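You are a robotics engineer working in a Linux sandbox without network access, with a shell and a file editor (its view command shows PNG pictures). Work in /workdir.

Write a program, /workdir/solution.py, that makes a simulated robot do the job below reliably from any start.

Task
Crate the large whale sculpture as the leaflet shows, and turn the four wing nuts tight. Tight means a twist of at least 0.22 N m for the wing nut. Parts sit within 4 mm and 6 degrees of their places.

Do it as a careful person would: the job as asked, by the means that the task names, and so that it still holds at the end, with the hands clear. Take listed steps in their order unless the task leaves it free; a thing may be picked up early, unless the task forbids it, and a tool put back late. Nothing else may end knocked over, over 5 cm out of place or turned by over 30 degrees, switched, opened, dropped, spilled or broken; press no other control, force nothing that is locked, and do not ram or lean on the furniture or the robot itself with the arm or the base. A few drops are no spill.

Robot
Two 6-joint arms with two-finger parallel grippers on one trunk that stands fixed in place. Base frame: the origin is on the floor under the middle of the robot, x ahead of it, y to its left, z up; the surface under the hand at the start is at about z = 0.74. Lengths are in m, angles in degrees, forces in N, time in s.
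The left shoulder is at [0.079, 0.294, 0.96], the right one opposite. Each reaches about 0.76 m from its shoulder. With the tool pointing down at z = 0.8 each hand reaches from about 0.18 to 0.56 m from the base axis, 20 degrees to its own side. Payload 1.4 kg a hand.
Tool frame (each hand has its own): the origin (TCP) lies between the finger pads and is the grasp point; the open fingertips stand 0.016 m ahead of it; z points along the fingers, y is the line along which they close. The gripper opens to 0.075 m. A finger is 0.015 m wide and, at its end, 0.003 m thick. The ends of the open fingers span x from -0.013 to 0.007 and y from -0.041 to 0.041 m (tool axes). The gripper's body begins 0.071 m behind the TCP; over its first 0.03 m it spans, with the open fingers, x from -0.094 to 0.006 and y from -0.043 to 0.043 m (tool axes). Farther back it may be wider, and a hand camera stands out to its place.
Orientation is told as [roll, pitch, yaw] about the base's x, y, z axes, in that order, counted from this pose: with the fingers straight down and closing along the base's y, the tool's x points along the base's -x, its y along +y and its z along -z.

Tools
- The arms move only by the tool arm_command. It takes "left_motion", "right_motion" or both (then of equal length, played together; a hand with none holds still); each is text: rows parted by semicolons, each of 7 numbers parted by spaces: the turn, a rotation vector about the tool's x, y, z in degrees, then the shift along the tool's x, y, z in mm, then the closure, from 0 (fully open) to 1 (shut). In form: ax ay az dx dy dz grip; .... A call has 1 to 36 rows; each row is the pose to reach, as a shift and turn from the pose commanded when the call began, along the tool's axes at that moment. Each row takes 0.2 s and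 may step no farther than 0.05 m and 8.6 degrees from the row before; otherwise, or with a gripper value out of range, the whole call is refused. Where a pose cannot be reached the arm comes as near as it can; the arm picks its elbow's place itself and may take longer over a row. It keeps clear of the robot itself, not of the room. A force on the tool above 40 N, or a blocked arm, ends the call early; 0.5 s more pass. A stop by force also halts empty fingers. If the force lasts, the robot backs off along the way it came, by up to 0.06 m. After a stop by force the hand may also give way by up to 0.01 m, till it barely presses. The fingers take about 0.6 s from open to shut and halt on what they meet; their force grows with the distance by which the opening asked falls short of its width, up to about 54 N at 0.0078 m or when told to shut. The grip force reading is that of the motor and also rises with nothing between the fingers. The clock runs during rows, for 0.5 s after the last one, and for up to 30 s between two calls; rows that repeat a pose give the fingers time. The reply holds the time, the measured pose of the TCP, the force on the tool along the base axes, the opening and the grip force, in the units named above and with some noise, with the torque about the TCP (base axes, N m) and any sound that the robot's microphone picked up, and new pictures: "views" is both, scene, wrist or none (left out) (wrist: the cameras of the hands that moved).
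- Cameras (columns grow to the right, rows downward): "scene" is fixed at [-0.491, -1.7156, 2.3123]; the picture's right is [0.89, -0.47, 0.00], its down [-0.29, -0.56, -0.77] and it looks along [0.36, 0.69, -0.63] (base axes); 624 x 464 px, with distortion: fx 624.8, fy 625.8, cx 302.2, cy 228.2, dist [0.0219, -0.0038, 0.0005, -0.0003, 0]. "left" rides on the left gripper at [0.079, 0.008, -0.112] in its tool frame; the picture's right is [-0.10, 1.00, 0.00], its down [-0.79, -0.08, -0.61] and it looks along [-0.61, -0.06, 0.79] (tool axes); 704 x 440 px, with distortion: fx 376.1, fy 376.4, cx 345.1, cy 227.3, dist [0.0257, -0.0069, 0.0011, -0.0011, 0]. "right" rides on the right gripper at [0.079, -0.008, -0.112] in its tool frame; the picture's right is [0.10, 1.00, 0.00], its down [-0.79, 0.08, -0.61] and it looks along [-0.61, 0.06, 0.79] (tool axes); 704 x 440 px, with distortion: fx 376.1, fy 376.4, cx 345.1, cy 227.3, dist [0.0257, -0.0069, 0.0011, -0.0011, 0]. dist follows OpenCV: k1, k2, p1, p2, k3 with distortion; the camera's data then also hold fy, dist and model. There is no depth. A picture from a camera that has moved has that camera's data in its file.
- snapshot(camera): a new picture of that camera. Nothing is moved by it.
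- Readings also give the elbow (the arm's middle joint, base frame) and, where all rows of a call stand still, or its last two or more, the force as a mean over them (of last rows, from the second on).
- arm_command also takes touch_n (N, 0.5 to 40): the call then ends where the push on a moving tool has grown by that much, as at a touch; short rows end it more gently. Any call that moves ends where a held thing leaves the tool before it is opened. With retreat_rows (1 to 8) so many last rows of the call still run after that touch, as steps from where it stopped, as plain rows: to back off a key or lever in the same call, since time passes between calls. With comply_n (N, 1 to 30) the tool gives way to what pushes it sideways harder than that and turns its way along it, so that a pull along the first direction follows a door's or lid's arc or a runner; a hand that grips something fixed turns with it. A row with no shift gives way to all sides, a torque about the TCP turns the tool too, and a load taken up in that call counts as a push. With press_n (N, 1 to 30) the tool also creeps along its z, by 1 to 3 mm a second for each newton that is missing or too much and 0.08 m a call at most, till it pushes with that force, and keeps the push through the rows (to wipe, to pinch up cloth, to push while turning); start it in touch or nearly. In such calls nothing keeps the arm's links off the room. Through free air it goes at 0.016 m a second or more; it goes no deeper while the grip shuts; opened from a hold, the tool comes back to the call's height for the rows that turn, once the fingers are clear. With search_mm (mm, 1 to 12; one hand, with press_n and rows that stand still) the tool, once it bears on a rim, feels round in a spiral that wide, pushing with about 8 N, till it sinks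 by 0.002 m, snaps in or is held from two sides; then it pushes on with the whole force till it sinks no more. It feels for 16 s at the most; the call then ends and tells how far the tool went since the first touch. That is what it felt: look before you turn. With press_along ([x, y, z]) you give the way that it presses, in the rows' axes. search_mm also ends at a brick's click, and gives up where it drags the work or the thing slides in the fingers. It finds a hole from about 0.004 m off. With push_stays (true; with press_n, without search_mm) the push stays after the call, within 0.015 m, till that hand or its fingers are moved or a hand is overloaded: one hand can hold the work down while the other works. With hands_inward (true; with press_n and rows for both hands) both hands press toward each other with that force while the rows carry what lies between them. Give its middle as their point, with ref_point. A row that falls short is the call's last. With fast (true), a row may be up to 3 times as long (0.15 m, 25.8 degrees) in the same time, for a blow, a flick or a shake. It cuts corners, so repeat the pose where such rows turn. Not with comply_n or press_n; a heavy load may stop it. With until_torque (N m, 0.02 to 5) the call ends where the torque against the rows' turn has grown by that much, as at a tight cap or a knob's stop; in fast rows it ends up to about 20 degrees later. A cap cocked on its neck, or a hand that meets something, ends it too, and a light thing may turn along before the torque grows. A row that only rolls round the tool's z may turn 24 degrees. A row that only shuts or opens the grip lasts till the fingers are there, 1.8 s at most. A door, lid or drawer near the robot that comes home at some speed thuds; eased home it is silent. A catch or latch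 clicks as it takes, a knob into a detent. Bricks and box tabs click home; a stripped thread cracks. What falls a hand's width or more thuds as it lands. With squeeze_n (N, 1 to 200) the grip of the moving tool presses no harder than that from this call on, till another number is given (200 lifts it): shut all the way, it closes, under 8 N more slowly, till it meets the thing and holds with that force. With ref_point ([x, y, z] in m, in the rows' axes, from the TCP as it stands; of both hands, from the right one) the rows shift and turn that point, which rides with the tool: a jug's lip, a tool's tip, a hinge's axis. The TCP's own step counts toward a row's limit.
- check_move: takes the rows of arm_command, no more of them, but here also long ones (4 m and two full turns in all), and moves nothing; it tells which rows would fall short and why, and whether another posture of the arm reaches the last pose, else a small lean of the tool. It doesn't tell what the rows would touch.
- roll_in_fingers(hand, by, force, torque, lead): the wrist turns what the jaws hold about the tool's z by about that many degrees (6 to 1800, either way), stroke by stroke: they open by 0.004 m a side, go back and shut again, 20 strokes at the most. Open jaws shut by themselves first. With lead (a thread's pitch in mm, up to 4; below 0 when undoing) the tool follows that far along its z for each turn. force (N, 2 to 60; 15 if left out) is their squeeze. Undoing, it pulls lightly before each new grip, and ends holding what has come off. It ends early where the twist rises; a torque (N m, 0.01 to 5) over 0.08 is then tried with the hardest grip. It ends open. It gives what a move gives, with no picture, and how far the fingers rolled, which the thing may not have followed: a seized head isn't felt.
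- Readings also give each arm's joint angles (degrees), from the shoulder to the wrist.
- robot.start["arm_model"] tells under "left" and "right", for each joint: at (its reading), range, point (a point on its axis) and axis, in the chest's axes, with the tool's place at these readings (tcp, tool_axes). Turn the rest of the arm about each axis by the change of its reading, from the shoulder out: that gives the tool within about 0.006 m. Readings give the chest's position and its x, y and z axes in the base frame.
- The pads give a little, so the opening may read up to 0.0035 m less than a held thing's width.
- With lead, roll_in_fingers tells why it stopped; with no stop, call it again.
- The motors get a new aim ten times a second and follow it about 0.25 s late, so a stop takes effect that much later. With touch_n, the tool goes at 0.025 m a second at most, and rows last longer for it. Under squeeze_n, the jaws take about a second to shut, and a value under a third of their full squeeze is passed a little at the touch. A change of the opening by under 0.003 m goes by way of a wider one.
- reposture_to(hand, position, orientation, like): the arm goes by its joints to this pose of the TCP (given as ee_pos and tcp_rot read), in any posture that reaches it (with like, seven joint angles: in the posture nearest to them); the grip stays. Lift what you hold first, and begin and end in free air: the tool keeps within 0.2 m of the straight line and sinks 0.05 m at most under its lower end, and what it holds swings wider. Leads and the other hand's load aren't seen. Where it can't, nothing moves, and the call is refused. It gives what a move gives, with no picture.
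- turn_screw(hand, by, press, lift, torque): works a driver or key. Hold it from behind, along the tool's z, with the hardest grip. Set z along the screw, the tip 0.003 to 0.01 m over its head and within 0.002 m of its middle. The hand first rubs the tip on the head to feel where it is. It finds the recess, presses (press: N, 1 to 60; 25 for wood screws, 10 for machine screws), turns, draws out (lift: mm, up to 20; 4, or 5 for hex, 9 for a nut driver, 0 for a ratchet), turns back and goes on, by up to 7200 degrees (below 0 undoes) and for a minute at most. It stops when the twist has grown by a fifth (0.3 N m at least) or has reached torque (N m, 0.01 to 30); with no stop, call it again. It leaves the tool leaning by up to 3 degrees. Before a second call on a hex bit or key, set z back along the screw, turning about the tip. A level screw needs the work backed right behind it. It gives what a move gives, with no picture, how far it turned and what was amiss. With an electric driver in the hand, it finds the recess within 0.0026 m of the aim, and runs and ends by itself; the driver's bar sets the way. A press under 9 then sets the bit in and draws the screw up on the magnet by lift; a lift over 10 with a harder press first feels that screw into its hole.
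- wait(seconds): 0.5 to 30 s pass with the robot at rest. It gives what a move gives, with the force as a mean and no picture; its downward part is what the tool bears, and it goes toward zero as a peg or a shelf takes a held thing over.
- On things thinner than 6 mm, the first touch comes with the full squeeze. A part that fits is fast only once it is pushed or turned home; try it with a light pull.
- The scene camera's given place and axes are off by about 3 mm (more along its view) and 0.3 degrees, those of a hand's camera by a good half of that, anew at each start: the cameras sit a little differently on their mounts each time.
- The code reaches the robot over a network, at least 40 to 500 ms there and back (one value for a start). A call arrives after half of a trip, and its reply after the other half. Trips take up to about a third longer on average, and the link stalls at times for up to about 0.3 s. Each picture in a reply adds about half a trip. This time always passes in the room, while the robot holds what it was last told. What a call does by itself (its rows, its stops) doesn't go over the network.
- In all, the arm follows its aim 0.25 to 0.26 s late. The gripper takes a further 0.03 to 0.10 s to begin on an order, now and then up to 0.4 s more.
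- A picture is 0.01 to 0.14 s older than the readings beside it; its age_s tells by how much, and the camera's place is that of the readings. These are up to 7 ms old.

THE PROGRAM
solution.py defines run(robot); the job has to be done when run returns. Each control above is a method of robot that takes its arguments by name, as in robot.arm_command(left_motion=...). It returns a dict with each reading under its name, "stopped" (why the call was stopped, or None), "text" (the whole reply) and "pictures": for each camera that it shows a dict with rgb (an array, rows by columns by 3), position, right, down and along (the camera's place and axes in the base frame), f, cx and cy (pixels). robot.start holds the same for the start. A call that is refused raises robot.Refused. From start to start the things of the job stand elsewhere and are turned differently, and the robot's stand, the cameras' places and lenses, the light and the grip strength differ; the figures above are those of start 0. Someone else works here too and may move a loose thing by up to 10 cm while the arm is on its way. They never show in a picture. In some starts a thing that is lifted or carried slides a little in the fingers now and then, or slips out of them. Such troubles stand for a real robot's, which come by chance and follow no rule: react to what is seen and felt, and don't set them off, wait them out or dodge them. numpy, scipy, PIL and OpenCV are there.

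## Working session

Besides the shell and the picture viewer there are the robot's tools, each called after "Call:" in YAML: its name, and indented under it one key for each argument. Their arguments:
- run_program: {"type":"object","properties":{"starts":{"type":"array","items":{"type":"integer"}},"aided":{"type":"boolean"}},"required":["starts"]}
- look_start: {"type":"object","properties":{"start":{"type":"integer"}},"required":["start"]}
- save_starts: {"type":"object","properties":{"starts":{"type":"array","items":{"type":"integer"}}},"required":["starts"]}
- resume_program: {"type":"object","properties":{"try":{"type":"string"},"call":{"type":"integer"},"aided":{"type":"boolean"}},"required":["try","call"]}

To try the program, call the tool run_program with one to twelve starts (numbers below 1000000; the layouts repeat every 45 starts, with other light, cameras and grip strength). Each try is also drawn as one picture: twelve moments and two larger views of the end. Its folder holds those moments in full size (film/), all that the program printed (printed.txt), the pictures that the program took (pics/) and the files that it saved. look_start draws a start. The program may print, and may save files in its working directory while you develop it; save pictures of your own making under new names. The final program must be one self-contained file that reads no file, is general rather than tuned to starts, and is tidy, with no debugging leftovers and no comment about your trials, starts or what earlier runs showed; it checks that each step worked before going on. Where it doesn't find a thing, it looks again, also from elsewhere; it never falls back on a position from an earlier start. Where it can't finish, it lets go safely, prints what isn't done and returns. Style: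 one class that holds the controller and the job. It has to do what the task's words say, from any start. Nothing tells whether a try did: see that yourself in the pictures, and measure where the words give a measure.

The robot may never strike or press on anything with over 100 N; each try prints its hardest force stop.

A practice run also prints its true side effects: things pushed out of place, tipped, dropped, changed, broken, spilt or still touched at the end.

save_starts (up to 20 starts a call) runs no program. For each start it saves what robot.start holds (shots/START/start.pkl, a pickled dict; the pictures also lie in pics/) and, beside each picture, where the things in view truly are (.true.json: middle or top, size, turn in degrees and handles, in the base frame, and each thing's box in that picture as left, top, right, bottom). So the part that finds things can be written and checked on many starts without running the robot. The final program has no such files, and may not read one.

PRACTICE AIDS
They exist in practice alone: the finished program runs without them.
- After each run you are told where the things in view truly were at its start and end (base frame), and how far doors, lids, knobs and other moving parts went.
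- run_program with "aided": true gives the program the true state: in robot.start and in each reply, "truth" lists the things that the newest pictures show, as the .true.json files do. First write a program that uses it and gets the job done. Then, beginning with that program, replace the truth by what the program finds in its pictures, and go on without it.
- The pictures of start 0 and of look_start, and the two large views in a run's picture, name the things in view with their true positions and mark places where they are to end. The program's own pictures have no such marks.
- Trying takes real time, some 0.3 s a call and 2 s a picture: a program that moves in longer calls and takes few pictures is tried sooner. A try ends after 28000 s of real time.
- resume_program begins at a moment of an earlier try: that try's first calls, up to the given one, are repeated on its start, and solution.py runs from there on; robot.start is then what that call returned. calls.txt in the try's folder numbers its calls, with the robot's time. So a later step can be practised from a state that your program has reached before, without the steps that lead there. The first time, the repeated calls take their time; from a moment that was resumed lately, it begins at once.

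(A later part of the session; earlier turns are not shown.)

```bash
cd /workdir && sed -n 1,360p src/g_job.py
```

```text
# ---------------------------------------------------------------- the controller and the job

BENCH = np.array([[-260, -600], [268, 580]]) * MM       # where the loose parts may lie
OPEN = 0.075
STANDOFF = 0.035                                        # how far back along the fingers a grasp begins
PLAY = 0.011                                            # how much wider than a part the fingers come to it
PARKED = np.radians([-8, -22, 106, 78, 90, 0])
AROUND_NUT = 0.052                                      # the opening at which the fingers pass round a nut's wings
TIGHT = 0.4                                             # N m beyond a nut's running twist; the job asks for 0.22


class Crater:
    def __init__(self, robot):
        self.robot, self.kit, self.room, self.stand = robot, make_kit(), room_shape(), stand_shape()
        self.steps = make_steps(self.kit)
        self.arms = [Record(name=name, side=side, at=k * ARM_STATES, balls=hand_balls(side), q=None, play=np.zeros(6),
                            sag=np.zeros(6), grip=0.0, held=None, mat=None, lookouts=lookouts(side))
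                     for k, (name, side) in enumerate((("left", -1), ("right", 1)))]
        self.left, self.right = self.arms
        self.x = np.tile(np.concatenate([mean for mean, _ in ERRORS]), 2)
        self.P = np.diag(np.tile(np.concatenate([sd for _, sd in ERRORS]), 2) ** 2)
        for axis, (where, doubt) in enumerate(((0.46, 0.07), (-0.07, 0.08), (0.74 - TABLE * MM, 0.004))):
            both = [arm.at + ROOT.start + axis for arm in self.arms]
            self.x[both] = -where
            self.P[np.ix_(both, both)] += doubt ** 2
        self.things = []
        self.base = self.add_thing(self.kit.base, pose(), np.zeros((6, 6)))
        self.read(robot.start)
        for arm in self.arms:
            arm.aim = chain(arm.side, arm.q)[6]
            self.find_mount(arm, robot.start["pictures"][arm.name])

    # ------------------------------------------------------------ readings and the filter

    def call(self, control, **arguments):
        reply = getattr(self.robot, control)(**arguments)
        self.read(reply)
        return reply

    def read(self, reply):
        """Takes in the readings; the joint angles are rounded, so the tool's pose is used to refine them."""
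        for arm in self.arms:
            q = np.radians(np.delete(reply[arm.name + "_joint angles"], 2))
            R = Rotation.from_euler("xyz", reply[arm.name + "_tcp_rot"], degrees=True).as_matrix() * (-1, 1, -1)
            frames = chain(arm.side, q)
            weights = np.repeat([1 / (0.05 * MM), 1 / (0.03 * DEG)], 3)
            A = np.vstack([jacobian(arm.side, frames) * weights[:, None], np.eye(6) * weights[3]])
            miss = offset(frames[6], pose(reply[arm.name + "_ee_pos"], R)) * weights
            q = q + np.linalg.lstsq(A, np.r_[miss, np.zeros(6)], rcond=None)[0]
            if arm.q is not None:
                self.note_motion(arm, q - arm.q)
            arm.q, arm.width = q, reply[arm.name + "_gripper_width"]
            arm.force = np.array(reply.get(arm.name + "_mean force", reply[arm.name + "_wrist_force"]))
            arm.torque = np.array(reply[arm.name + "_torque"])

    def note_motion(self, arm, step):
        """The joints' play is taken up against the motion, and what held only for the last posture fades."""
        step = np.where(np.abs(step) > 0.06 * DEG, step, 0)
        arm.play = np.clip(arm.play - step / (0.3 * DEG), -1, 1)
        keep, local = np.exp(-norm(step) / (40 * DEG)), np.arange(LOCAL.start, LOCAL.stop) + arm.at
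        self.x[local] *= keep
        self.P[local] *= keep
        self.P[:, local] *= keep
        self.P[local, local] += (1 - keep ** 2) * ERRORS[1][1] ** 2

    def add_thing(self, part, T, cov):
        thing = Record(part=part, at=len(self.P), arm=None, seat=None, lost=False)
        self.P = np.pad(self.P, (0, 6))
        self.things.append(thing)
        self.reset(thing, T, cov)
        return thing

    def reset(self, thing, T, cov, arm=None):
        """Forgets what was known of the thing's pose; T is in the tool's frame if an arm holds it."""
        own = slice(thing.at, thing.at + 6)
        self.P[own], self.P[:, own] = 0, 0
        self.P[own, own] = cov
        thing.T, thing.arm = T, arm

    def joint_errors(self, arm, q):
        """How far the joints are from their readings, and what each of the filter's terms adds to that."""
        torque = weight_torques(arm.side, chain(arm.side, q), arm.held.part.weight if arm.held else 0.0)
        terms = np.stack(np.broadcast_arrays(1.0, 1.0, arm.play, torque, np.tanh(torque / 0.05)), -2)
        return (terms * self.x[arm.at:arm.at + ROOT.start].reshape(5, 6)).sum(-2), terms

    def root(self, arm):
        errors = self.x[arm.at:][ROOT]
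        return shifted(swung(pose(), errors[3:], shoulder(arm.side)), errors[:3])

    def frames(self, arm, q=None):
        """The true frames of the arm's joints and of its tool at the readings q."""
        q = arm.q if q is None else q
        root = self.root(arm)
        frames = [root @ F for F in chain(arm.side, q + self.joint_errors(arm, q)[0])]
        return frames[:6] + [nudge(frames[6], self.x[arm.at:][TOOL])]

    def tool(self, arm, q=None):
        return self.frames(arm, q)[6]

    def readings_for(self, arm, T):
        """The readings at which the tool is truly at T; not finite where it cannot get there."""
        q = joints_for(arm.side, inv(self.root(arm)) @ T @ inv(nudge(pose(), self.x[arm.at:][TOOL])))
        return q - self.joint_errors(arm, q)[0]

    def tool_jacobian(self, arm):
        """How the filter's state nudges the tool, in its own axes."""
        frames, H = self.frames(arm), np.zeros((6, len(self.P)))
        own = H[:, arm.at:arm.at + ARM_STATES]
        own[:, :ROOT.start] = np.tile(jacobian(arm.side, frames), 5) * self.joint_errors(arm, arm.q)[1].ravel()
        own[:, ROOT] = adjoint(inv(frames[6]) @ pose(frames[0][:3, 3]))
        own[:, TOOL] = np.eye(6)
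        return H

    def where(self, thing):
        return self.tool(thing.arm) @ thing.T if thing.arm else thing.T

    def sight_jacobian(self, arm, thing):
        """How the filter's state nudges the thing as the arm's camera sees it, in the thing's axes."""
        H = np.zeros((6, len(self.P)))
        H[:, thing.at:thing.at + 6] = np.eye(6)
        if thing.arm is not arm:
            H -= adjoint(inv(self.where(thing)) @ self.tool(arm)) @ self.tool_jacobian(arm)
            if thing.arm:
                H += adjoint(inv(thing.T)) @ self.tool_jacobian(thing.arm)
        return H

    def update(self, H, S, step, info):
        """The Kalman update for a sighting whose nudge had the covariance S and came out as step."""
        gain = np.linalg.solve(S, H @ self.P).T
        change = gain @ step
        self.P = self.P - gain @ (S - np.linalg.inv(np.linalg.inv(S) + info)) @ gain.T
        self.P = (self.P + self.P.T) / 2
        self.x = self.x + change[:len(self.x)]
        for thing in self.things:
            thing.T = nudge(thing.T, change[thing.at:thing.at + 6])

    # ------------------------------------------------------------ seeing

    def find_mount(self, arm, picture):
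        """Finds where the camera sits on the hand from the open fingers in its picture."""
        u, _, v = np.linalg.svd(np.c_[picture["right"], picture["down"], picture["along"]])
        view, shape, doubt = make_view(picture), fingertip_shape(), spread(2.2, 0.01)
        view.T = inv(arm.aim) @ pose(picture["position"], u @ v)
        start = climb(lambda tries, blur: self.support([view], shape, tries, blur), pose(), doubt, (6, 4, 2, 1))[0]
        fit = fit_shape([view], shape, pose(), doubt, (), (4, 3, 2), start)
        arm.mount = view.T = inv(fit.T) @ view.T if fit.share > 0.7 else view.T
        arm.lens = Record(f=view.f, c=view.c, dist=view.dist, free=view.free & 1 - silhouette(view, finger_bodies(0), 12))

    def picture(self, arm):
        """A new view from the arm's camera, with the robot's own parts masked."""
        for _ in range(4):
            before = np.array([a.q for a in self.arms])
            reply = self.call("arm_command", views="wrist", **{arm.name + "_motion": f"0 0 0 0 0 0 {arm.grip:.3f}"})
            if np.abs([a.q for a in self.arms] - before).max() < 0.2 * DEG:
                break
        view = make_view(reply["pictures"][arm.name])
        view.arm = arm
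        view.T = self.tool(arm) @ arm.mount
        bodies = [apply(self.tool(arm), corners) for corners in finger_bodies(arm.width)]
        view.free &= 1 - silhouette(view, bodies, 5)
        other = self.other(arm)
        middles, radii = self.balls(other, other.q, other.width)
        view.free &= 1 - silhouette(view, middles[:, None] + radii[:, None, None] * CUBE * 0.85, 6)
        return view

    def other(self, arm):
        return self.right if arm is self.left else self.left

    def scenery(self, *but):
        return [(t.part.shape, self.where(t)) for t in self.things if not any(t is b for b in but)]

    def track(self, view, thing, least=0.6, start=None):
        """Fits a thing to the newest view; if enough of its edges are there, the filter learns from it."""
        arm, shape = view.arm, thing.part.shape
        view.T = self.tool(arm) @ arm.mount
        T, others, H = self.where(thing), self.scenery(thing), self.sight_jacobian(arm, thing)
        S = H @ self.P @ H.T + spread(0.08, 0.03)
        points, tangents = visible_edges(view, shape, T, others)
        if len(points) < 12:
            return Record(found=False, share=0.0, seen=0.0)
        J = pixel_jacobian(view, points, trace(view, points, tangents, T)[1], T)
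        doubt = np.sqrt(((J @ S) * J).sum(1).mean())
        fits = [fit_shape([view], shape, T, S, others, (5, 3, 2, 2) if doubt > 1 else (3, 2, 2), start)]
        if start is None and fits[0].share < 0.92:
            cov = 4 * S + spread(0.3, 0.03)
            sizes, ways = np.linalg.eigh(np.linalg.cholesky(cov).T @ J.T @ J @ np.linalg.cholesky(cov) / len(J))
            ways = (np.linalg.cholesky(cov) @ ways / np.sqrt(np.maximum(sizes, 1))).T[-3:]
            starts = [nudge(T, way * pixels_off) for way in ways for pixels_off in (3, -3)]
            mask = view.free & 1 - self.cover(view, thing)
            blurs = [blur for blur in (8, 4, 2) if blur < 3 * max(doubt, 0.7)] + [1]
            starts.append(climb(lambda tries, blur: self.support([view], shape, tries, blur, [mask]), T, cov, blurs)[0])
            fits += [fit_shape([view], shape, T, cov, others, (3, 2, 2), start) for start in starts]
        for fit in fits:
            fit.step = offset(T, fit.T)
            fit.surprise = fit.step @ np.linalg.solve(S, fit.step)
        fit = max(fits, key=lambda f: f.share - 0.001 * f.surprise)
        fit.found = fit.share > least + 0.002 * fit.surprise and fit.seen > 10
        if fit.found:
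            if fit.surprise > 25:
                self.doubt(arm, thing, fit.surprise / 12)
                return self.track(view, thing, least, fit.T)
            info = fit.info * min(1.0, (100 / fit.seen) ** 0.5) * fit.share ** 6
            self.update(H, S, fit.step, info @ np.linalg.inv(np.eye(6) + spread(0.05, 0.02) @ info))
        return fit

    def doubt(self, arm, thing, factor):
        """Widens the filter's doubt about an arm and a thing after a sighting that it did not expect."""
        scale = np.ones(len(self.P))
        scale[arm.at:arm.at + ARM_STATES] = scale[thing.at:thing.at + 6] = factor ** 0.5
        self.P = self.P * np.outer(scale, scale)

    def cover(self, view, thing):
        """The mask of the things that are nearer to the camera than this one, or stand on it."""
        eye = view.T[:3, 3]
        far = np.inf if thing is self.base else norm(apply(self.where(thing), thing.part.shape.middle) - eye)
        bodies = [apply(T, corners) for shape, T in self.scenery(thing, self.base) for corners in shape.corners]
        return silhouette(view, [body for body in bodies if norm(body.mean(0) - eye) < far])

    @staticmethod
    def support(views, shape, tries, blur, masks=None):
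        """How well the views bear out the shape's edges at each of the poses in tries."""
        found = [edge_support(v, shape, tries, blur, masks and masks[k]) for k, v in enumerate(views)]
        strength, number = np.sum(found, 0)
        return strength / (number + 0.25)

    def colours(self, view):
        """Masks of the bench's green mat and of the parts' colours, judged against the mat's own tint."""
        if not hasattr(view, "masks"):
            red, blue, light = tints(view)
            green = (red < -0.04) & (blue < 0.06) & (light > 3.6) & (view.free > 0)
            if green.sum() > 20000 or view.arm.mat is None:
                view.arm.mat = [np.median(image[green]) for image in (red, blue, light)]
            red, blue, light = red - view.arm.mat[0], blue - view.arm.mat[1], light - view.arm.mat[2]
            masks = dict(mat=(red < 0.09) & (blue < 0.1) & (light > -1.0) & (light < 0.5),
                         wood=(red > 0.14) & (blue < 0.1) & (red < 0.95), red=red > 0.62,
                         grey=(red > 0.08) & (red < 0.5) & (blue > -0.08 + 0.2 * red))
            view.masks = {name: mask.astype(np.uint8) & view.free for name, mask in masks.items()}
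            view.masks["mat"] = cv2.erode(view.masks["mat"], np.ones((5, 5), np.uint8))
        return view.masks

    def detect(self, views, part, rests, area, count=1, but=(), level=TABLE * MM):
        """Searches the views for parts of one kind that rest in the area and are not yet known; the best come first."""
        shape, others = part.shape, self.scenery(*but)
        pitch = float(np.clip(norm(shape.half) / 12, 3.5 * MM, 7 * MM))
        bodies = [apply(P, corners) for s, P in others for corners in s.corners if level < 0 or s is not self.kit.base.shape]
        blank = [view.free & 1 - silhouette(view, bodies, 1) for view in views]
        tries = []
        for rest in rests:
            reach = norm(apply(rest, np.vstack(shape.corners))[:, :2]).max()
            period = part.period if rest is part.rests[0] else 2 * np.pi
            yaws = np.arange(0, period, np.clip(1.5 * pitch / reach, 3 * DEG, 15 * DEG))
            tries.append(self.plausible(views, blank, part, grid(area, pitch, level), about(2, yaws) @ rest))
        tries = np.concatenate(tries)
        scores = np.zeros((len(views), len(tries)))
        for k, (view, mask) in enumerate(zip(views, blank)):
            own = self.colour_votes([view], [mask], part, apply(tries, shape.core[:10]))[0] > 0.45
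            if own.any():
                strength, number = edge_support(view, shape, tries[own], 3, mask, 60)
                scores[k, own] = (strength - 0.3 * number) / (number + 0.3)
        total, found = (np.maximum(scores, 0) ** 2).sum(0), []
        for _ in range(4 * count + 6 if len(tries) else 0):
            best = total.argmax()
            if total[best] < 0.01 or sum(fit.share > 0.85 for fit in found) >= count:
                break
            T, k = tries[best], scores[:, best].argmax()
            total[norm(offset(T, tries) / np.repeat([2.5 * pitch, 0.5], 3)) < 1] = 0
            fit = self.rate(views, blank, part, self.refine(views[k], part, T, pitch, others, blank[k]), others)
            rivals = [f for f in found if distance(shape, apply(inv(f.T) @ fit.T, shape.core)).min() < 1 * MM]
            if fit.share > 0.78 and fit.merit > max([8] + [f.merit for f in rivals]):
                found = [f for f in found if not any(f is rival for rival in rivals)] + [fit]
                if fit.share > 0.85:
                    total[distance(shape, apply(inv(fit.T) @ tries, shape.core[:8])).min(1) < 4 * MM] = 0
        return sorted(found, key=lambda f: -f.merit)[:count]

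    def colour_votes(self, views, blank, part, points):
        """For sets of points within a part: the best share of its colour in any view, and the worst share of mat."""
        votes = []
        for view, mask in zip(views, blank):
            at = cells(view, project(view, points))
            masks = self.colours(view)
            votes.append([(masks[part.colour][at] & mask[at]).mean(-1), masks["mat"][at].mean(-1)])
        return np.max(votes, 0)

    def plausible(self, views, blank, part, places, turns):
        """The poses, of all turns at all places, at which the pictures show the part's colour."""
        core = apply(turns, part.shape.core)
        central = core[0, np.argmin(norm(core[0, :, :2]))] * EZ
        ring = central + np.c_[circle(0.25 * part.shape.half[:2].min(), n=5), np.zeros(5)]
        coloured, mat = self.colour_votes(views, blank, part, places[:, None] + ring)
        places = places[(coloured > 0.1) & (mat < 0.7)]
        tries = []
        for T, points in zip(turns, core):
            left = places
            for count, least, most in ((5, 0.3, 0.5), (16, 0.5, 0.26)):
                coloured, mat = self.colour_votes(views, blank, part, left[:, None] + points[:count])
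                left = left[(coloured > least) & (mat < most)]
            tries.append(shifted(T, left))
        return np.concatenate(tries)

    def refine(self, view, part, T, pitch, others, mask):
        """Fits a rough find to a view."""
        shape = part.shape
        swing = min(pitch / norm(shape.half[:2]) / DEG, 12)
        cov = spread(np.array([pitch / MM, pitch / MM, 1.0]), np.array([0.3, 0.3, swing]), T[:3, :3].T)
        start = climb(lambda tries, blur: self.support([view], shape, tries, blur, [mask]), T, cov, (2, 1), 120)[0]
        return fit_shape([view], shape, T, 2 * cov, others, (3, 2, 2), start).T

    def rate(self, views, blank, part, T, others):
        """Weighs what all views say for the pose T and for those that look nearly like it, and gives the best."""
        shape, cov, fits = part.shape, spread(2.2, 0.7), []
        for view, mask in zip(views, blank):
            if len(visible_edges(view, shape, T, others)[0]) > 25:
                start = climb(lambda tries, blur: self.support([view], shape, tries, blur, [mask]), T, cov, (3, 1), 100)[0]
                near = max((fit_shape([view], shape, T, cov, others, (3, 2), s) for s in (start, T)), key=lambda f: f.share)
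                fits.append([fit_shape([view], shape, near.T @ guise, cov, others, (2,)) for guise in part.guises])
        if not fits:
            return Record(T=T, merit=0.0, share=0.0, lead=0.0)
        seen, share = np.moveaxis([[(f.seen, f.share) for f in row] for row in fits], -1, 0)
        merits = (seen * (share - 0.6)).sum(0)
        k = merits.argmax()
        weights = seen[:, k] * share[:, k] ** 6 + 1e-9
        T = T @ part.guises[k]
        T = nudge(T, weights @ offset(T, np.array([row[k].T for row in fits])) / weights.sum())
        return Record(T=T, merit=merits[k], share=seen[:, k] @ share[:, k] / (seen[:, k].sum() + 1),
                      lead=merits[k] - np.delete(merits, k).max(initial=0))

    @staticmethod
    def resting(T, shift_mm, turn_deg):
        """The covariance of a thing that rests on something level."""
        return spread(np.array([shift_mm, shift_mm, 0.4]), np.array([0.25, 0.25, turn_deg]), T[:3, :3].T)

    def find_base(self, view):
        """Searches one view for the base while the arm's errors are still unknown."""
        shape, H = self.kit.base.shape, self.sight_jacobian(view.arm, self.base)
        S = H @ self.P @ H.T + spread(1, 0.1)
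        tries = nudge(pose(), np.random.default_rng(0).standard_normal((30000, 6)) @ np.linalg.cholesky(S).T * 1.1)
        coloured, mat = self.colour_votes([view], [view.free], self.kit.base, apply(tries, PLATE_POINTS))
        tries = tries[(coloured > 0.35) & (mat < 0.15)]
        if not len(tries):
            return False
        scores = self.support([view], shape, tries, 8)
        near = np.linalg.inv(np.linalg.inv(S) + np.linalg.inv(spread(np.array([8, 8, 15]), np.array([3, 3, 3]))))
        fits = []
        for _ in range(10):
            T = tries[scores.argmax()]
            scores[norm(tries[:, :2, 3] - T[:2, 3]) < 12 * MM] = 0
            start = climb(lambda tries, blur: self.support([view], shape, tries, blur), T, near, (6, 4, 3, 2))[0]
            fits.append(fit_shape([view], shape, pose(), S, (), (6, 4, 3, 2, 2), start))
        best = max(fits, key=lambda f: f.share * f.seen / (f.seen + 100))
        return best.seen > 200 and self.track(view, self.base, 0.6, best.T).found

    # ------------------------------------------------------------ keeping clear

    def balls(self, arm, q, width, held=False):
        """Balls that cover the hand and forearm at the readings q, with points on what the hand holds."""
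        frames = self.frames(arm, q)
        local, radii = spread_hand(arm.balls, width)
        if held and arm.held:
```

```bash
cd /workdir && sed -n 361,699p src/g_job.py
```

```text
            shape = arm.held.part.shape
            skin = np.vstack([*shape.corners, shape.edges[::3, :3]])
            local, radii = np.vstack([local, apply(arm.held.T, skin)]), np.r_[radii, np.zeros(len(skin))]
        middles, more = arm_balls(arm.side, frames)
        return np.concatenate([apply(frames[6], local), middles], -2), np.r_[radii, more]

    def clearance(self, arm, q, width, scenery, held=False, beside=None):
        """The least gap, up to 40 mm, between the arm and anything else, for each posture in q.
        beside holds the postures of the other arm to reckon with, if not its present one."""
        middles, radii = self.balls(arm, q, width, held)
        gaps = gaps_to([(self.room, pose()), (self.stand, self.root(arm)), *scenery], middles, radii, 40 * MM)
        gaps = np.minimum(gaps, middles[..., 2] - TABLE * MM - radii + 1 * MM).min(-1)
        other = self.other(arm)
        others, sizes = self.balls(other, np.atleast_2d(other.q if beside is None else beside), other.width, True)
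        mine, its = (radii > 7 * MM) | (radii < 2 * MM), (sizes > 7 * MM) | (sizes < 2 * MM)
        apart = cdist(others[:, its].reshape(-1, 3), middles[..., mine, :].reshape(-1, 3)) - np.tile(sizes[its], len(others))[:, None]
        return np.minimum(gaps, (apart.min(0).reshape(*gaps.shape, -1) - radii[mine]).min(-1) - 20 * MM)

    def obstacles(self, *but):
        return self.scenery(*but, *[a.held for a in self.arms if a.held])

    # ------------------------------------------------------------ moving

    def send(self, arm, aims, grip=None, **options):
        """Sends joint aims as rows. Returns why the motion was stopped, if it was."""
        arm.grip = arm.grip if grip is None else grip
        poses = chain(arm.side, np.array(aims))[6]
        while len(poses):
            steps = offset(arm.aim, poses[:36])
            turned = np.cumsum(norm(offset(np.concatenate([[arm.aim], poses[:len(steps) - 1]]), poses[:36])[:, 3:]))
            steps = steps[turned < 175 * DEG]
            rows = np.c_[steps[:, 3:] / DEG, steps[:, :3] / MM, np.full(len(steps), arm.grip)]
            text = ";".join(" ".join(f"{v:.3f}" for v in row) for row in rows)
            reply = self.call("arm_command", **{arm.name + "_motion": text}, **options)
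            short = "out of reach" in reply["text"] and np.abs(steps).max() > 1e-4
            if reply["stopped"] or short:
                arm.aim = chain(arm.side, arm.q)[6]
                return reply["stopped"] or "it fell short"
            arm.aim, poses = poses[len(steps) - 1], poses[len(steps):]
        return None

    def aim_of(self, arm):
        return joints_for(arm.side, arm.aim)

    def follow(self, arm, path, pace=45 * MM, grip=None, hold=0, **options):
        """Goes along a path of readings, at most pace a row."""
        path = np.vstack([arm.q, path])
        poses = chain(arm.side, path)[6]
        steps = offset(poses[:-1], poses[1:])
        pace = np.broadcast_to(pace, len(path))[1:]
        turns = np.maximum(norm(steps[:, 3:]), np.abs(np.diff(path, axis=0)).max(1))
        time = np.r_[0, np.cumsum(np.maximum(norm(steps[:, :3]) / pace, turns / (pace / MM * 0.11 + 2) / DEG))]
        count = max(1, int(np.ceil(time[-1] + min(time[-1] // 2, 2))))
        marks = np.cumsum(np.minimum(np.minimum(np.arange(1, count + 1), np.arange(count, 0, -1)), 3))
        rows = np.stack([np.interp(marks / marks[-1] * time[-1], time, joint) for joint in path.T], 1)
        rows[-1] = path[-1]
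        return self.drive(arm, rows, grip, hold, **options)

    def drive(self, arm, rows, grip=None, hold=0, push=None, wait=False, **options):
        """Goes through readings, one a row, aiming ahead of each joint by what its friction holds it back.
        push holds the force and torque, about the TCP, that the hand is to bear on something with in each row.
        With wait, the fingers are set before the arm moves."""
        aims, first, way = [], arm.q, np.clip((self.aim_of(arm) - arm.q - arm.sag) / FRICTION, -1, 1)
        for last, q in zip([first, *rows], rows):
            way = np.where(np.abs(q - last) > 0.04 * DEG, np.sign(q - last), 0.7 * way if len(rows) == 1 else way)
            aims.append(q + arm.sag + FRICTION * way)
        if push is not None:
            for k, wrench in enumerate(np.broadcast_to(push, (len(rows), 6))):
                frames = self.frames(arm, rows[k])
                aims[k] = aims[k] + (wrench.reshape(2, 3) @ frames[6][:3, :3]).ravel() @ jacobian(arm.side, frames) / STIFFNESS
        aims = self.within_limits(arm, aims + aims[-1:] * hold, 3 if options.get("fast") else 1)
        stopped = self.send(arm, [self.aim_of(arm)] * wait + aims, grip, **options)
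        if push is None and not stopped:
            self.learn_sag(arm, np.where(np.abs(arm.q - first) > 0.15 * DEG, way, np.nan))
        return stopped

    def within_limits(self, arm, aims, stride):
        """The aims, with more of them where a step would be too long for one row."""
        result, last = [], self.aim_of(arm)
        for q in aims:
            q = within_range(arm.side, q)
            step = offset(chain(arm.side, last)[6], chain(arm.side, q)[6])
            count = int(max(norm(step[:3]) / (48 * MM), norm(step[3:]) / (8.3 * DEG)) / stride) + 1
            result += [last + (q - last) * (k + 1) / count for k in range(count)]
            last = q
        return result

    def learn_sag(self, arm, way):
        """What is left of the aim's lead beside friction is the load's doing."""
        lead = self.aim_of(arm) - arm.q
        moving = np.where(np.isnan(way), arm.sag, lead - FRICTION * np.nan_to_num(way))
        arm.sag = np.clip(arm.sag + 0.4 * (moving - arm.sag), lead - 1.5 * FRICTION, lead + 1.5 * FRICTION).clip(-1.5 * DEG, 1.5 * DEG)

    def line(self, arm, goal, start=None):
        """The readings along the straight way of the tool to a goal."""
        start = self.tool(arm) if start is None else start
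        step = offset(start, goal)
        count = 2 + int(max(norm(step[:3]) / (8 * MM), norm(step[3:]) / (4 * DEG)))
        return self.readings_for(arm, nudge(start, np.outer(np.arange(1, count + 1) / count, step)))

    def slide(self, arm, goal, pace=15 * MM, **options):
        return self.follow(arm, self.line(arm, goal), pace, **options)

    def settle(self, arm, goal, within, point=(0, 0, 0), tries=5):
        """Corrects the tool till a point that rides with it is within so many metres of where it belongs."""
        for attempt in range(tries + 1):
            miss = norm((apply(self.tool(arm), point) - apply(goal, point)) * (1, 1, 0.5))
            if miss < within or attempt == tries:
                return miss
            self.follow(arm, self.readings_for(arm, goal), 6 * MM)

    def set_opening(self, arm, width, **options):
        return self.send(arm, [self.aim_of(arm)], float(np.clip(1 - width / OPEN, 0, 1)), **options)

    def raised(self, arm, q):
        """Postures above and behind q through which the arm may come to it or leave it."""
        T, result = self.tool(arm, q), []
        inward = unit((self.frames(arm, q)[0][:3, 3] - T[:3, 3]) * (1, 1, 0))
        for height in (T[2, 3] + 0.05, T[2, 3] + 0.11, 0.27):
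            tries = shifted(T, EZ * max(height - T[2, 3], 0.02) + np.outer(np.arange(-2, 12) * 0.02, inward))
            postures = self.readings_for(arm, tries)
            costs = strain(postures) + np.abs(np.arange(-2, 12)) * 0.15
            if np.isfinite(costs.min()):
                result.append(postures[costs.argmin()])
        return result

    def escape(self, arm, q, width, scenery):
        """Small steps from the readings q toward open space."""
        ways = unit([(x, y, z) for x in (-1, 0, 1) for y in (-1, 0, 1) for z in (0, 1, 3) if x or y or z]) * 0.021
        path, gap = [q], self.clearance(arm, q, width, scenery, True)
        while gap < 25 * MM and len(path) < 7:
            tries = self.readings_for(arm, shifted(self.tool(arm, path[-1]), np.multiply.outer((1 / 3, 2 / 3, 1), ways)))
            gaps = self.clearance(arm, tries, width, scenery, True)
            usable = np.isfinite(strain(tries[-1])) & (gaps.min(0) > gap - 1 * MM)
            if not usable.any():
                break
            best = np.where(usable, gaps.mean(0) + 0.3 * ways[:, 2], -np.inf).argmax()
            path, gap = path + [tries[-1, best]], gaps[-1, best]
        return path

    def route(self, arm, goal, width):
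        """The shortest of some ways through joint space that keeps clear, with the gap at each of its steps."""
        scenery, start = self.obstacles(), arm.q
        ends = self.tool(arm, np.array([start, goal]))[:, :3, 3]
        gaps_at_ends = self.clearance(arm, np.array([start, goal]), width, scenery, True)
        known = {}

        def leg(a, b):
            key = (a.tobytes(), b.tobytes())
            if key not in known:
                count = 2 + int(max(np.abs(b - a).max() / (3 * DEG), norm(np.subtract(*self.tool(arm, np.array([a, b]))[:, :3, 3])) / 0.012))
                path = a + np.outer(np.arange(1, count + 1) / count, b - a)
                gaps = self.clearance(arm, path, width, scenery, True)
                away = norm(self.tool(arm, path)[:, None, :3, 3] - ends)
                wanted = np.minimum((gaps_at_ends - 3 * MM + 0.2 * away).min(1), 28 * MM)
                known[key] = (path, gaps, (gaps - wanted).min())
            return known[key]

        middles = [np.radians([a, 5, 75, 75, 90, a]) for a in (0, 30)]
        options = []
        for end in (start, goal):
            out = self.escape(arm, end, width, scenery)
            options.append([first + more for first in [[end]] + [out] * (len(out) > 1)
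                            for more in [[]] + [[q] for q in self.raised(arm, first[-1])]])
        ways = [a + m + b[::-1] for a in options[0] for b in options[1] for m in [[]] + [[q] for q in middles]]
        ways.sort(key=lambda way: norm(np.diff(way, axis=0) * (1, 1, 1, 0.6, 0.5, 0.3)).sum() + 0.05 * len(way))
        best = None
        for way in ways:
            legs = []
            for a, b in zip(way, way[1:]):
                legs.append(leg(a, b))
                if best and legs[-1][2] <= best[0]:
                    break
            else:
                best = (min(l[2] for l in legs), np.vstack([l[0] for l in legs]), np.concatenate([l[1] for l in legs]))
                if best[0] >= 0:
                    break
        if best[0] < 0 and best[2].min() < min(4 * MM, gaps_at_ends.min() - 3 * MM):
            raise RuntimeError("there is no clear way for the " + arm.name + " arm")
        return best[1], best[2]

    def make_room(self, arm, postures):
        """Parks the other arm if it is in the way of these postures."""
        near, parked = (self.clearance(arm, postures, OPEN, [], True, beside) for beside in (None, PARKED))
        if (near < np.minimum(parked, 15 * MM)).any():
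            self.park(self.other(arm))

    def travel(self, arm, goal, width=None):
        """Goes to the readings goal by a clear way, slowly where it is narrow."""
        if goal is not PARKED:
            self.make_room(arm, goal)
        try:
            path, gaps = self.route(arm, goal, max(arm.width, width or 0))
        except RuntimeError:
            if goal is PARKED or self.parked(self.other(arm)):
                raise
            self.park(self.other(arm))
            path, gaps = self.route(arm, goal, max(arm.width, width or 0))
        grip = arm.grip if width is None else 1 - width / OPEN
        pace = np.clip(8 * MM + 1.1 * gaps, 12 * MM, 45 * MM)
        # Fingers that start close to something keep their opening till they are away from it.
        away = (gaps >= min(12 * MM, gaps.max())).argmax() if gaps[0] < 6 * MM and abs(grip - arm.grip) > 0.05 else 0
        for part, closure in ((slice(away), arm.grip), (slice(away, None), grip)):
            stopped = len(path[part]) and self.follow(arm, path[part], np.r_[pace[part][0], pace[part]], closure)
            if stopped:
                raise RuntimeError(f"the {arm.name} arm was stopped on its way: {stopped}")
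        self.arrive(arm, goal)

    def arrive(self, arm, goal):
        """An arm that ends a free motion far from its goal has lost track of its aim, and takes it up anew."""
        if norm(self.tool(arm)[:3, 3] - self.tool(arm, goal)[:3, 3]) > 12 * MM and norm(arm.force) < 7:
            arm.aim, arm.sag = chain(arm.side, arm.q)[6], np.zeros(6)
            self.follow(arm, [goal], 10 * MM)

    @staticmethod
    def parked(arm):
        return np.abs(PARKED - arm.q).max() < 4 * DEG

    def park(self, arm):
        """Folds the arm out of the way at its own side."""
        if not self.parked(arm):
            self.travel(arm, PARKED)

    def vantage(self, arm, points, ranges, slant, beside=None):
        """The best posture, or None, from which the camera sees these points; slant gives the cost of each line of sight."""
        target, other = points.mean(0), self.other(arm)
        heading = np.arctan2(*(target - self.frames(arm)[0][:3, 3])[1::-1])
        turns = np.array([tool_turn(heading / DEG + yaw, tilt) for yaw in range(-105, 106, 15) for tilt in range(-20, 56, 10)])
        ray = arm.mount[:3, :3] @ unit([*((np.array((345, 95)) - arm.lens.c) / arm.lens.f), 1])
        tries = np.concatenate([pose(target - turns @ (arm.mount[:3, 3] + r * ray), turns) for r in ranges])
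        postures = np.vstack([arm.q, self.readings_for(arm, tries)])
        postures = postures[np.isfinite(strain(postures))]
        cameras = self.tool(arm, postures) @ arm.mount
        sights = target - cameras[:, :3, 3]
        costs = (strain(postures) + slant(unit(sights)) + 0.1 * norm(postures - arm.q) + 0.2 * (norm(postures - arm.q) > 0)
                 + 4 * np.maximum(norm(sights) - ranges[0], 0))
        shown = self.sight(arm, cameras, points) > 0
        order = np.argsort(costs + 4 * (1 - shown.mean(1)))[:120]
        order = order[self.clearance(arm, postures[order], 0.02, self.obstacles(), True, beside) > 25 * MM]
        middles, radii = self.balls(other, other.q if beside is None else np.atleast_2d(beside)[-1], other.width)
        for k in order:
            eye = cameras[k, :3, 3]
            rays = unit(points - eye)
            along = np.clip((middles - eye) @ rays.T, 0, norm(points - eye))
            shown[k] &= (norm(middles[:, None] - eye - along[..., None] * rays) > radii[:, None] + 3 * MM).all(0)
            for shape, T in self.obstacles():
                shown[k] &= ~hidden(shape, apply(inv(T), eye), apply(inv(T), points))
        order = order[shown[order].any(1)]
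        return postures[min(order, key=lambda k: costs[k] + 4 * (1 - shown[k].mean()))] if len(order) else None

    def look_at(self, arm, points, ranges):
        """Takes the camera to a good place above some points; the view, or None if there is no such place."""
        goal = self.vantage(arm, np.atleast_2d(points), ranges, lambda sights: 4 * (1 + sights[:, 2]), PARKED)
        if goal is None:
            return None
        self.park(self.other(arm))
        self.travel(arm, goal, None if arm.held else 0.0)
        return self.picture(arm)

    # ------------------------------------------------------------ finding things

    def scan(self, points, wishes):
        """Takes the view that shows the most of the points that are wished for, and lessens the wish for these."""
        options = []
        for arm in self.arms:
            cameras = self.tool(arm, arm.lookouts) @ arm.mount
            some = np.flatnonzero(wishes > 0.02 * wishes.max())[::1 + len(points) // 500]
            gains = self.sight(arm, cameras, points[some]) @ wishes[some]
            way = norm(arm.lookouts - arm.q) + 2.0 * (not self.parked(self.other(arm)))
            options += [(gains[k] / (1 + 0.15 * way[k]), arm, arm.lookouts[k]) for k in np.argsort(-gains)[:60]]
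        for _, arm, goal in sorted(options, key=lambda option: -option[0]):
            if self.clearance(arm, goal, 0.0, self.obstacles(), True, PARKED) > 30 * MM:
                self.park(self.other(arm))
                self.travel(arm, goal, None if arm.held else 0.0)
                view = self.picture(arm)
                self.track(view, self.base)
                view.T = self.tool(arm) @ arm.mount
                shown = np.minimum(2 * self.sight(arm, view.T, points), 1)
                for shape, T in self.scenery():
                    shown[hidden(shape, apply(inv(T), view.T[:3, 3]), apply(inv(T), points))] *= 0.4
                wishes *= 1 - 0.8 * shown
                return view
        raise RuntimeError("no arm can get to a place to look from")

    @staticmethod
    def sight(arm, cameras, points):
        """How well each camera pose shows each point past the shut fingers, from 0 to 1."""
        local = apply(inv(cameras), points)
        steep = (cameras[..., None, 2, 3] - points[:, 2]) / norm(local)
        inside = arm.lens.free[cells(arm.lens, pixels(arm.lens, local))] * (local[..., 2] > 0.05)
        return inside * np.clip(0.36 / norm(local), 0, 1) ** 2 * steep ** 2

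    def first_sight(self, arm):
        """Looks for the base, to learn the arm's errors."""
        for x, y, reach in ((0, 0, 0.45), (-0.06, -0.09, 0.45), (0.06, 0.09, 0.45), (0.08, -0.08, 0.35), (-0.08, 0.08, 0.35)):
            view = self.look_at(arm, (x, y, 0), (reach, reach + 0.05, reach - 0.05))
            if view and self.find_base(view):
                return
        raise RuntimeError("the " + arm.name + " hand's camera does not find the base")

    def survey(self):
        """Looks over the bench till all parts are found."""
        kit, points = self.kit, grid(BENCH, 15 * MM, TABLE * MM + 2 * MM)
        wishes = 1.0 * (distance(kit.base.shape, points) > 0)
        views = []
        for arm in self.arms:
            self.first_sight(arm)
        for looks in (9, 3, 3, 3, 3):
            views += [self.scan(points, wishes) for _ in range(looks)]
            mat = np.any([self.colours(view)["mat"][cells(view, project(view, points))] for view in views], 0)
            self.bench = np.percentile(points[mat, :2], (0.7, 99.3), 0)
            missing = self.identify(views)
            if not missing:
                break
            inside = (np.clip(points[:, :2], *self.bench) == points[:, :2]).all(1)
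            free = np.min([distance(shape, apply(inv(T), points)) for shape, T in self.scenery()], 0) > 5 * MM
            wishes = np.where(mat, 0.05, 1) * inside * free * (wishes + 0.05)
        else:
            raise RuntimeError("not found: " + ", ".join(missing))
        for name, (filled, empty) in kit.racks.items():
            rack = self.of_kind(filled)[0]
            rack.part = empty
            for place in rack_places():
                self.add_thing(getattr(kit, name), rack.T @ place, self.resting(rack.T, 3, 1))

    def identify(self, views):
        """Searches the views for the parts that are not yet known, the large ones first; names those still missing."""
        kit = self.kit
        wanted = [(kit.racks["long"][0], 1), (kit.racks["short"][0], 1), (kit.lid, 1), (kit.whale, 1), (kit.post, 4),
                  (kit.cradle, 2), (kit.nut, 4)]
        for part, count in wanted:
            for rests in (part.rests[:1], part.rests[1:]):
                missing = count - len(self.of_kind(part))
                for fit in self.detect(views, part, rests, self.bench, missing) if missing and rests else ():
                    self.add_thing(part, fit.T, self.resting(fit.T, 3, 2))
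        return [part.name for part, count in wanted if len(self.of_kind(part)) < count]

    def of_kind(self, part):
        return [thing for thing in self.things if thing.part is part]
```

```bash
cd /workdir && cat src/h_plan.py
```

```text
    # ------------------------------------------------------------ choosing grasps

    def reach_costs(self, arm, tools, rise, care):
        """How awkward it is to hold something at these tool poses, to lift it by rise and to back off from it.
        With more care, postures near the ends of the joints' range cost more."""
        costs = np.full(tools.shape[:-2], np.inf)
        wrists = apply(tools, (-0.044, 0, -0.1663))
        some = ((tools[..., 2, 2] < 0.1) & (apply(tools, (0.083, 0, -0.118))[..., 2] > (TABLE + 15) * MM)
                & (norm(wrists - self.frames(arm)[0][:3, 3]) < 0.62))
        some[some] = np.isfinite(strain(joints_for(arm.side, inv(self.root(arm)) @ tools[some]), -12))
        if some.any():
            rise = np.broadcast_to(rise, some.shape)[some]
            poses = np.array([tools[some], shifted(tools[some], np.outer(rise, EZ)), tools[some] @ pose(EZ * -STANDOFF)])
            postures = self.readings_for(arm, poses)
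            twisted = np.abs(postures - postures[0]).max((0, 2)) > 60 * DEG
            worst = strain(postures).max(0)
            costs[some] = np.where(twisted, np.inf, worst + care * worst ** 2 + 0.5 * (1 + tools[some][:, 2, 2]))
        return costs

    def room_costs(self, arm, tools, openings, rise, scenery):
        """How tight it is for the hand at these tool poses, on the way to them and on the way up from them."""
        poses = [tools @ pose(EZ * -back) for back in np.linspace(0, STANDOFF, 4)]
        poses += [shifted(tools, np.outer(rise * up, EZ)) for up in np.linspace(0, 1, 2 + int(rise.max() / 0.02))[1:]]
        openings = openings - np.where(np.arange(len(poses)) < 4, 0, PLAY)[:, None]
        gaps = self.clearance(arm, self.readings_for(arm, np.array(poses)), openings, scenery, beside=PARKED).min(0)
        return np.where(gaps > 1 * MM, 2 * np.maximum(1 - gaps / (8 * MM), 0) ** 2, np.inf)

    def make_table(self, thing, arms, tools, openings, rise, extra, care=1):
        """Choices of a tool pose, in rows and columns; the room for the hand is checked only for the promising ones."""
        arms, openings, rise, extra = (np.broadcast_to(a, tools.shape[:2]) for a in (arms, openings, rise, extra))
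        table = Record(thing=thing, arms=arms, tools=tools, openings=openings, rise=rise, costs=extra.copy(),
                       checked=np.zeros(arms.shape, bool))
        for a, arm in enumerate(self.arms):
            own = (arms == a) & np.isfinite(extra)
            table.costs[own] += self.reach_costs(arm, tools[own], rise[own], care)
        return table

    def cheapest(self, tables, extra=0.0, without=()):
        """The column for which the tables' best rows cost the least together: that cost, the column and those rows."""
        while True:
            totals = extra + sum(table.costs.min(0) for table in tables)
            columns = np.argsort(totals)[:min(30, np.isfinite(totals).sum())]
            if not len(columns):
                return np.inf, 0, [0] * len(tables)
            rows = [table.costs[:, columns].argmin(0) for table in tables]
            if all(table.checked[row[0], columns[0]] for table, row in zip(tables, rows)):
                return totals[columns[0]], columns[0], [row[0] for row in rows]
            for table, row in zip(tables, rows):
                self.check_room(table, row, columns, without)

    def check_room(self, table, rows, columns, without=()):
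        for a, arm in enumerate(self.arms):
            own = (table.arms[rows, columns] == a) & ~table.checked[rows, columns]
            at = rows[own], columns[own]
            if own.any():
                scenery = self.obstacles(table.thing, *without)
                table.costs[at] += self.room_costs(arm, table.tools[at], table.openings[at], table.rise[at], scenery)
                table.checked[at] = True

    def lift_of(self, thing):
        """How far straight up a thing has to be taken to be free."""
        shape, heights = thing.part.shape, np.arange(5, 140, 5) * MM
        points = apply(self.where(thing), np.vstack([shape.edges[::4, :3], shape.tubes[::4, :3]])) + heights[:, None, None] * EZ
        near = gaps_to(self.scenery(thing), points, 0.0, 5 * MM).min(1) < 4 * MM
        return max(20 * MM, heights[near].max(initial=0) + 8 * MM)

    def ways_out(self, thing):
        """The table for picking a thing up: a row for each skew, a column for each arm and grasp."""
        part, tools, openings, extra = thing.part, [], [], []
        for skew in part.skews:
            G = pose(part.pinches, turn(skew)) @ shifted(part.grasps, -part.pinches)
            opening = np.minimum(part.widths + PLAY + norm(skew) * 0.045, OPEN)
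            middles, radii = spread_hand(self.right.balls, opening - 0.5 * PLAY)
            clear = (gaps_to([(part.shape, pose())], apply(G, middles), radii, 1 * MM).min(1) > 0) | (norm(skew) == 0)
            turned = thing.T @ G @ inv(part.grasps)
            if norm(skew) and abs(thing.T[2, :3] @ unit(skew)) > 0.9:
                corners = apply(turned[clear], part.shape.edges[::12, :3])
                clear[clear] = gaps_to(self.obstacles(thing), corners, 0.0, 5 * MM).min(1, initial=1.0) > 2 * MM
            tools.append(thing.T @ G)
            openings.append(opening)
            extra.append(np.where(clear, norm(skew) * 5 + (norm(skew) > 0), np.inf))
        return self.make_table(thing, np.repeat([0, 1], len(part.grasps)), np.tile(tools, (1, 2, 1, 1)), np.tile(openings, 2),
                               self.lift_of(thing), np.tile(extra + part.costs, 2))

    def ways_in(self, thing, seat):
        """The table for putting a thing in its seat: a row for each pose at which it may be let go."""
        part = thing.part
        turns = about(2, np.arange(0, 180, 15) * DEG) if part is self.kit.nut else [pose()]
        targets, drops = map(np.array, zip(*[(shifted(seat.T, EZ * drop) @ T @ twin, [drop])
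                                             for drop in seat.drops for T in turns for twin in part.twins]))
        table = self.make_table(thing, np.repeat([0, 1], len(part.grasps)), np.tile(targets[:, None] @ part.grasps, (1, 2, 1, 1)),
                                np.tile(part.widths + PLAY, 2), seat.rise - drops + 12 * MM,
                                drops / (15 * MM) + (drops > 0) + np.tile(part.costs, 2), care=8)
        table.targets = targets
        return table

    def make_move(self, cost, out, row, column, seat, target):
        return Record(cost=cost, thing=out.thing, arm=self.arms[out.arms[row, column]], opening=out.openings[row, column],
                      reach=inv(out.thing.T) @ out.tools[row, column], grasp=column % len(out.thing.part.grasps),
                      lift=out.rise[row, column], seat=seat, target=target)

    def move_to_seat(self, out, seat, way):
        cost, column, rows = self.cheapest([out, way])
        return self.make_move(cost, out, rows[0], column, seat, way.targets[rows[1]])

    def spots(self, thing):
        """Poses at which the thing could stand for a while, with the cost of each."""
        shape = thing.part.shape
        places = grid(np.array([(self.bench[0, 0] + 0.04, -0.42), (0.2, 0.46)]), 25 * MM, TABLE * MM)
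        tries = shifted(about(2, np.arange(0, 360, 15) * DEG), places[:, None]).reshape(-1, 4, 4)
        skin = np.vstack([shape.core[:10], shape.edges[::1 + len(shape.edges) // 40, :3]])
        for points in (skin[:4], skin):
            points = apply(tries, points)
            gaps = np.minimum(gaps_to([(self.room, pose()), *self.obstacles(thing)], points, 0.0, 30 * MM),
                              points[..., 0] - self.bench[0, 0] - 10 * MM).min(1)
            tries, gaps = tries[gaps > 10 * MM], gaps[gaps > 10 * MM]
        return tries, 1 - gaps / (30 * MM)

    def good_columns(self, table, count=12):
        """For each arm, some well-differing columns of a table that have room for the hand."""
        columns = np.flatnonzero(np.isfinite(table.costs.min(0)))
        for _ in range(3):
            self.check_room(table, table.costs[:, columns].argmin(0), columns)
        costs, grasps = np.where(table.checked, table.costs, np.inf).min(0), table.thing.part.grasps
        return [a * len(grasps) + k for a, own in enumerate(costs.reshape(2, -1)) for k in varied(grasps, own, count)]

    def move_to_spot(self, out, ways, shun=None):
        """The first of two moves to the seats of ways, with the thing put down between them.
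        With no ways: a move to where it is easy to reach, and out of the way of the point shun."""
        thing, part = out.thing, out.thing.part
        spots, extra = self.spots(thing)
        firsts = self.good_columns(out)
        halves = [[(column, np.where(out.checked, out.costs, np.inf)[:, column].min()) for column in firsts],
                  [(column, way.costs[:, column].min()) for way in ways for column in self.good_columns(way, 8)]]
        if not ways:
            halves.pop()
            extra = extra + 8 * np.min([norm(spots[:, :2, 3] - self.frames(arm)[0][:2, 3]) for arm in self.arms], 0)
        if shun is not None:
            extra = extra + np.where(norm(spots[:, :3, 3] - shun) < 0.22, np.inf, 0)
        if not all(halves) or not len(spots):
            return Record(cost=np.inf)
        tables = []
        for half in halves:
            columns, costs = map(np.array, zip(*half))
            arms, grasps = np.divmod(columns, len(part.grasps))
            tables.append(self.make_table(thing, arms[:, None], spots @ part.grasps[grasps, None], part.widths[grasps, None] + PLAY,
                                          20 * MM, (costs + 0.5 * part.costs[grasps])[:, None]))
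        cost, spot, rows = self.cheapest(tables, extra)
        column = firsts[rows[0]]
        return self.make_move(cost + 3, out, np.where(out.checked, out.costs, np.inf)[:, column].argmin(), column, None, spots[spot])

    def spot_for(self, arm):
        """A pose on the bench at which the arm can stand the thing that it holds."""
        thing = arm.held
        spots, extra = self.spots(thing)
        spots = np.concatenate([spots @ twin for twin in thing.part.twins])
        table = self.make_table(thing, int(arm is self.right), self.tool_for(arm, spots)[None], thing.width + PLAY, 20 * MM, 0.0)
        cost, spot, _ = self.cheapest([table], np.tile(extra, len(thing.part.twins)) + norm(spots[:, :3, 3] - self.where(thing)[:3, 3]))
        if not np.isfinite(cost):
            raise RuntimeError("there is no room to put the " + thing.part.name + " down")
        return spots[spot]

    def move_blocker(self, thing):
        """A move that takes away a loose neighbour which keeps the hands from the thing."""
        for other in sorted(self.things, key=lambda other: norm(other.T[:3, 3] - thing.T[:3, 3]))[1:5]:
            if len(other.part.grasps) and not other.seat and np.isfinite(self.cheapest([self.ways_out(thing)], 0, [other])[0]):
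                move = self.move_to_spot(self.ways_out(other), [], thing.T[:3, 3])
                if np.isfinite(move.cost):
                    return move
        return Record(cost=np.inf)

    def plan(self, seats):
        """The next move toward filling these seats, which all take the same part."""
        loose = [thing for thing in self.of_kind(seats[0].part) if not thing.seat]
        outs, ways = [self.ways_out(thing) for thing in loose], [self.ways_in(loose[0], seat) for seat in seats]
        moves = [[self.move_to_seat(out, seat, way) for seat, way in zip(seats, ways)] for out in outs]
        pairs = zip(*linear_sum_assignment([[min(move.cost, 9) for move in row] for row in moves]))
        best = min((moves[i][j] for i, j in pairs), key=lambda move: move.cost)
        if best.cost > 6:
            best = min([best] + [self.move_to_spot(out, ways) for out in outs], key=lambda move: move.cost)
        for out in outs:
            if not np.isfinite(best.cost) and any(np.isfinite(way.costs.min()) for way in ways):
                best = self.move_to_spot(out, []) if np.isfinite(self.cheapest([out])[0]) else self.move_blocker(out.thing)
        best.outs, best.ways = outs, ways
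        return best
```

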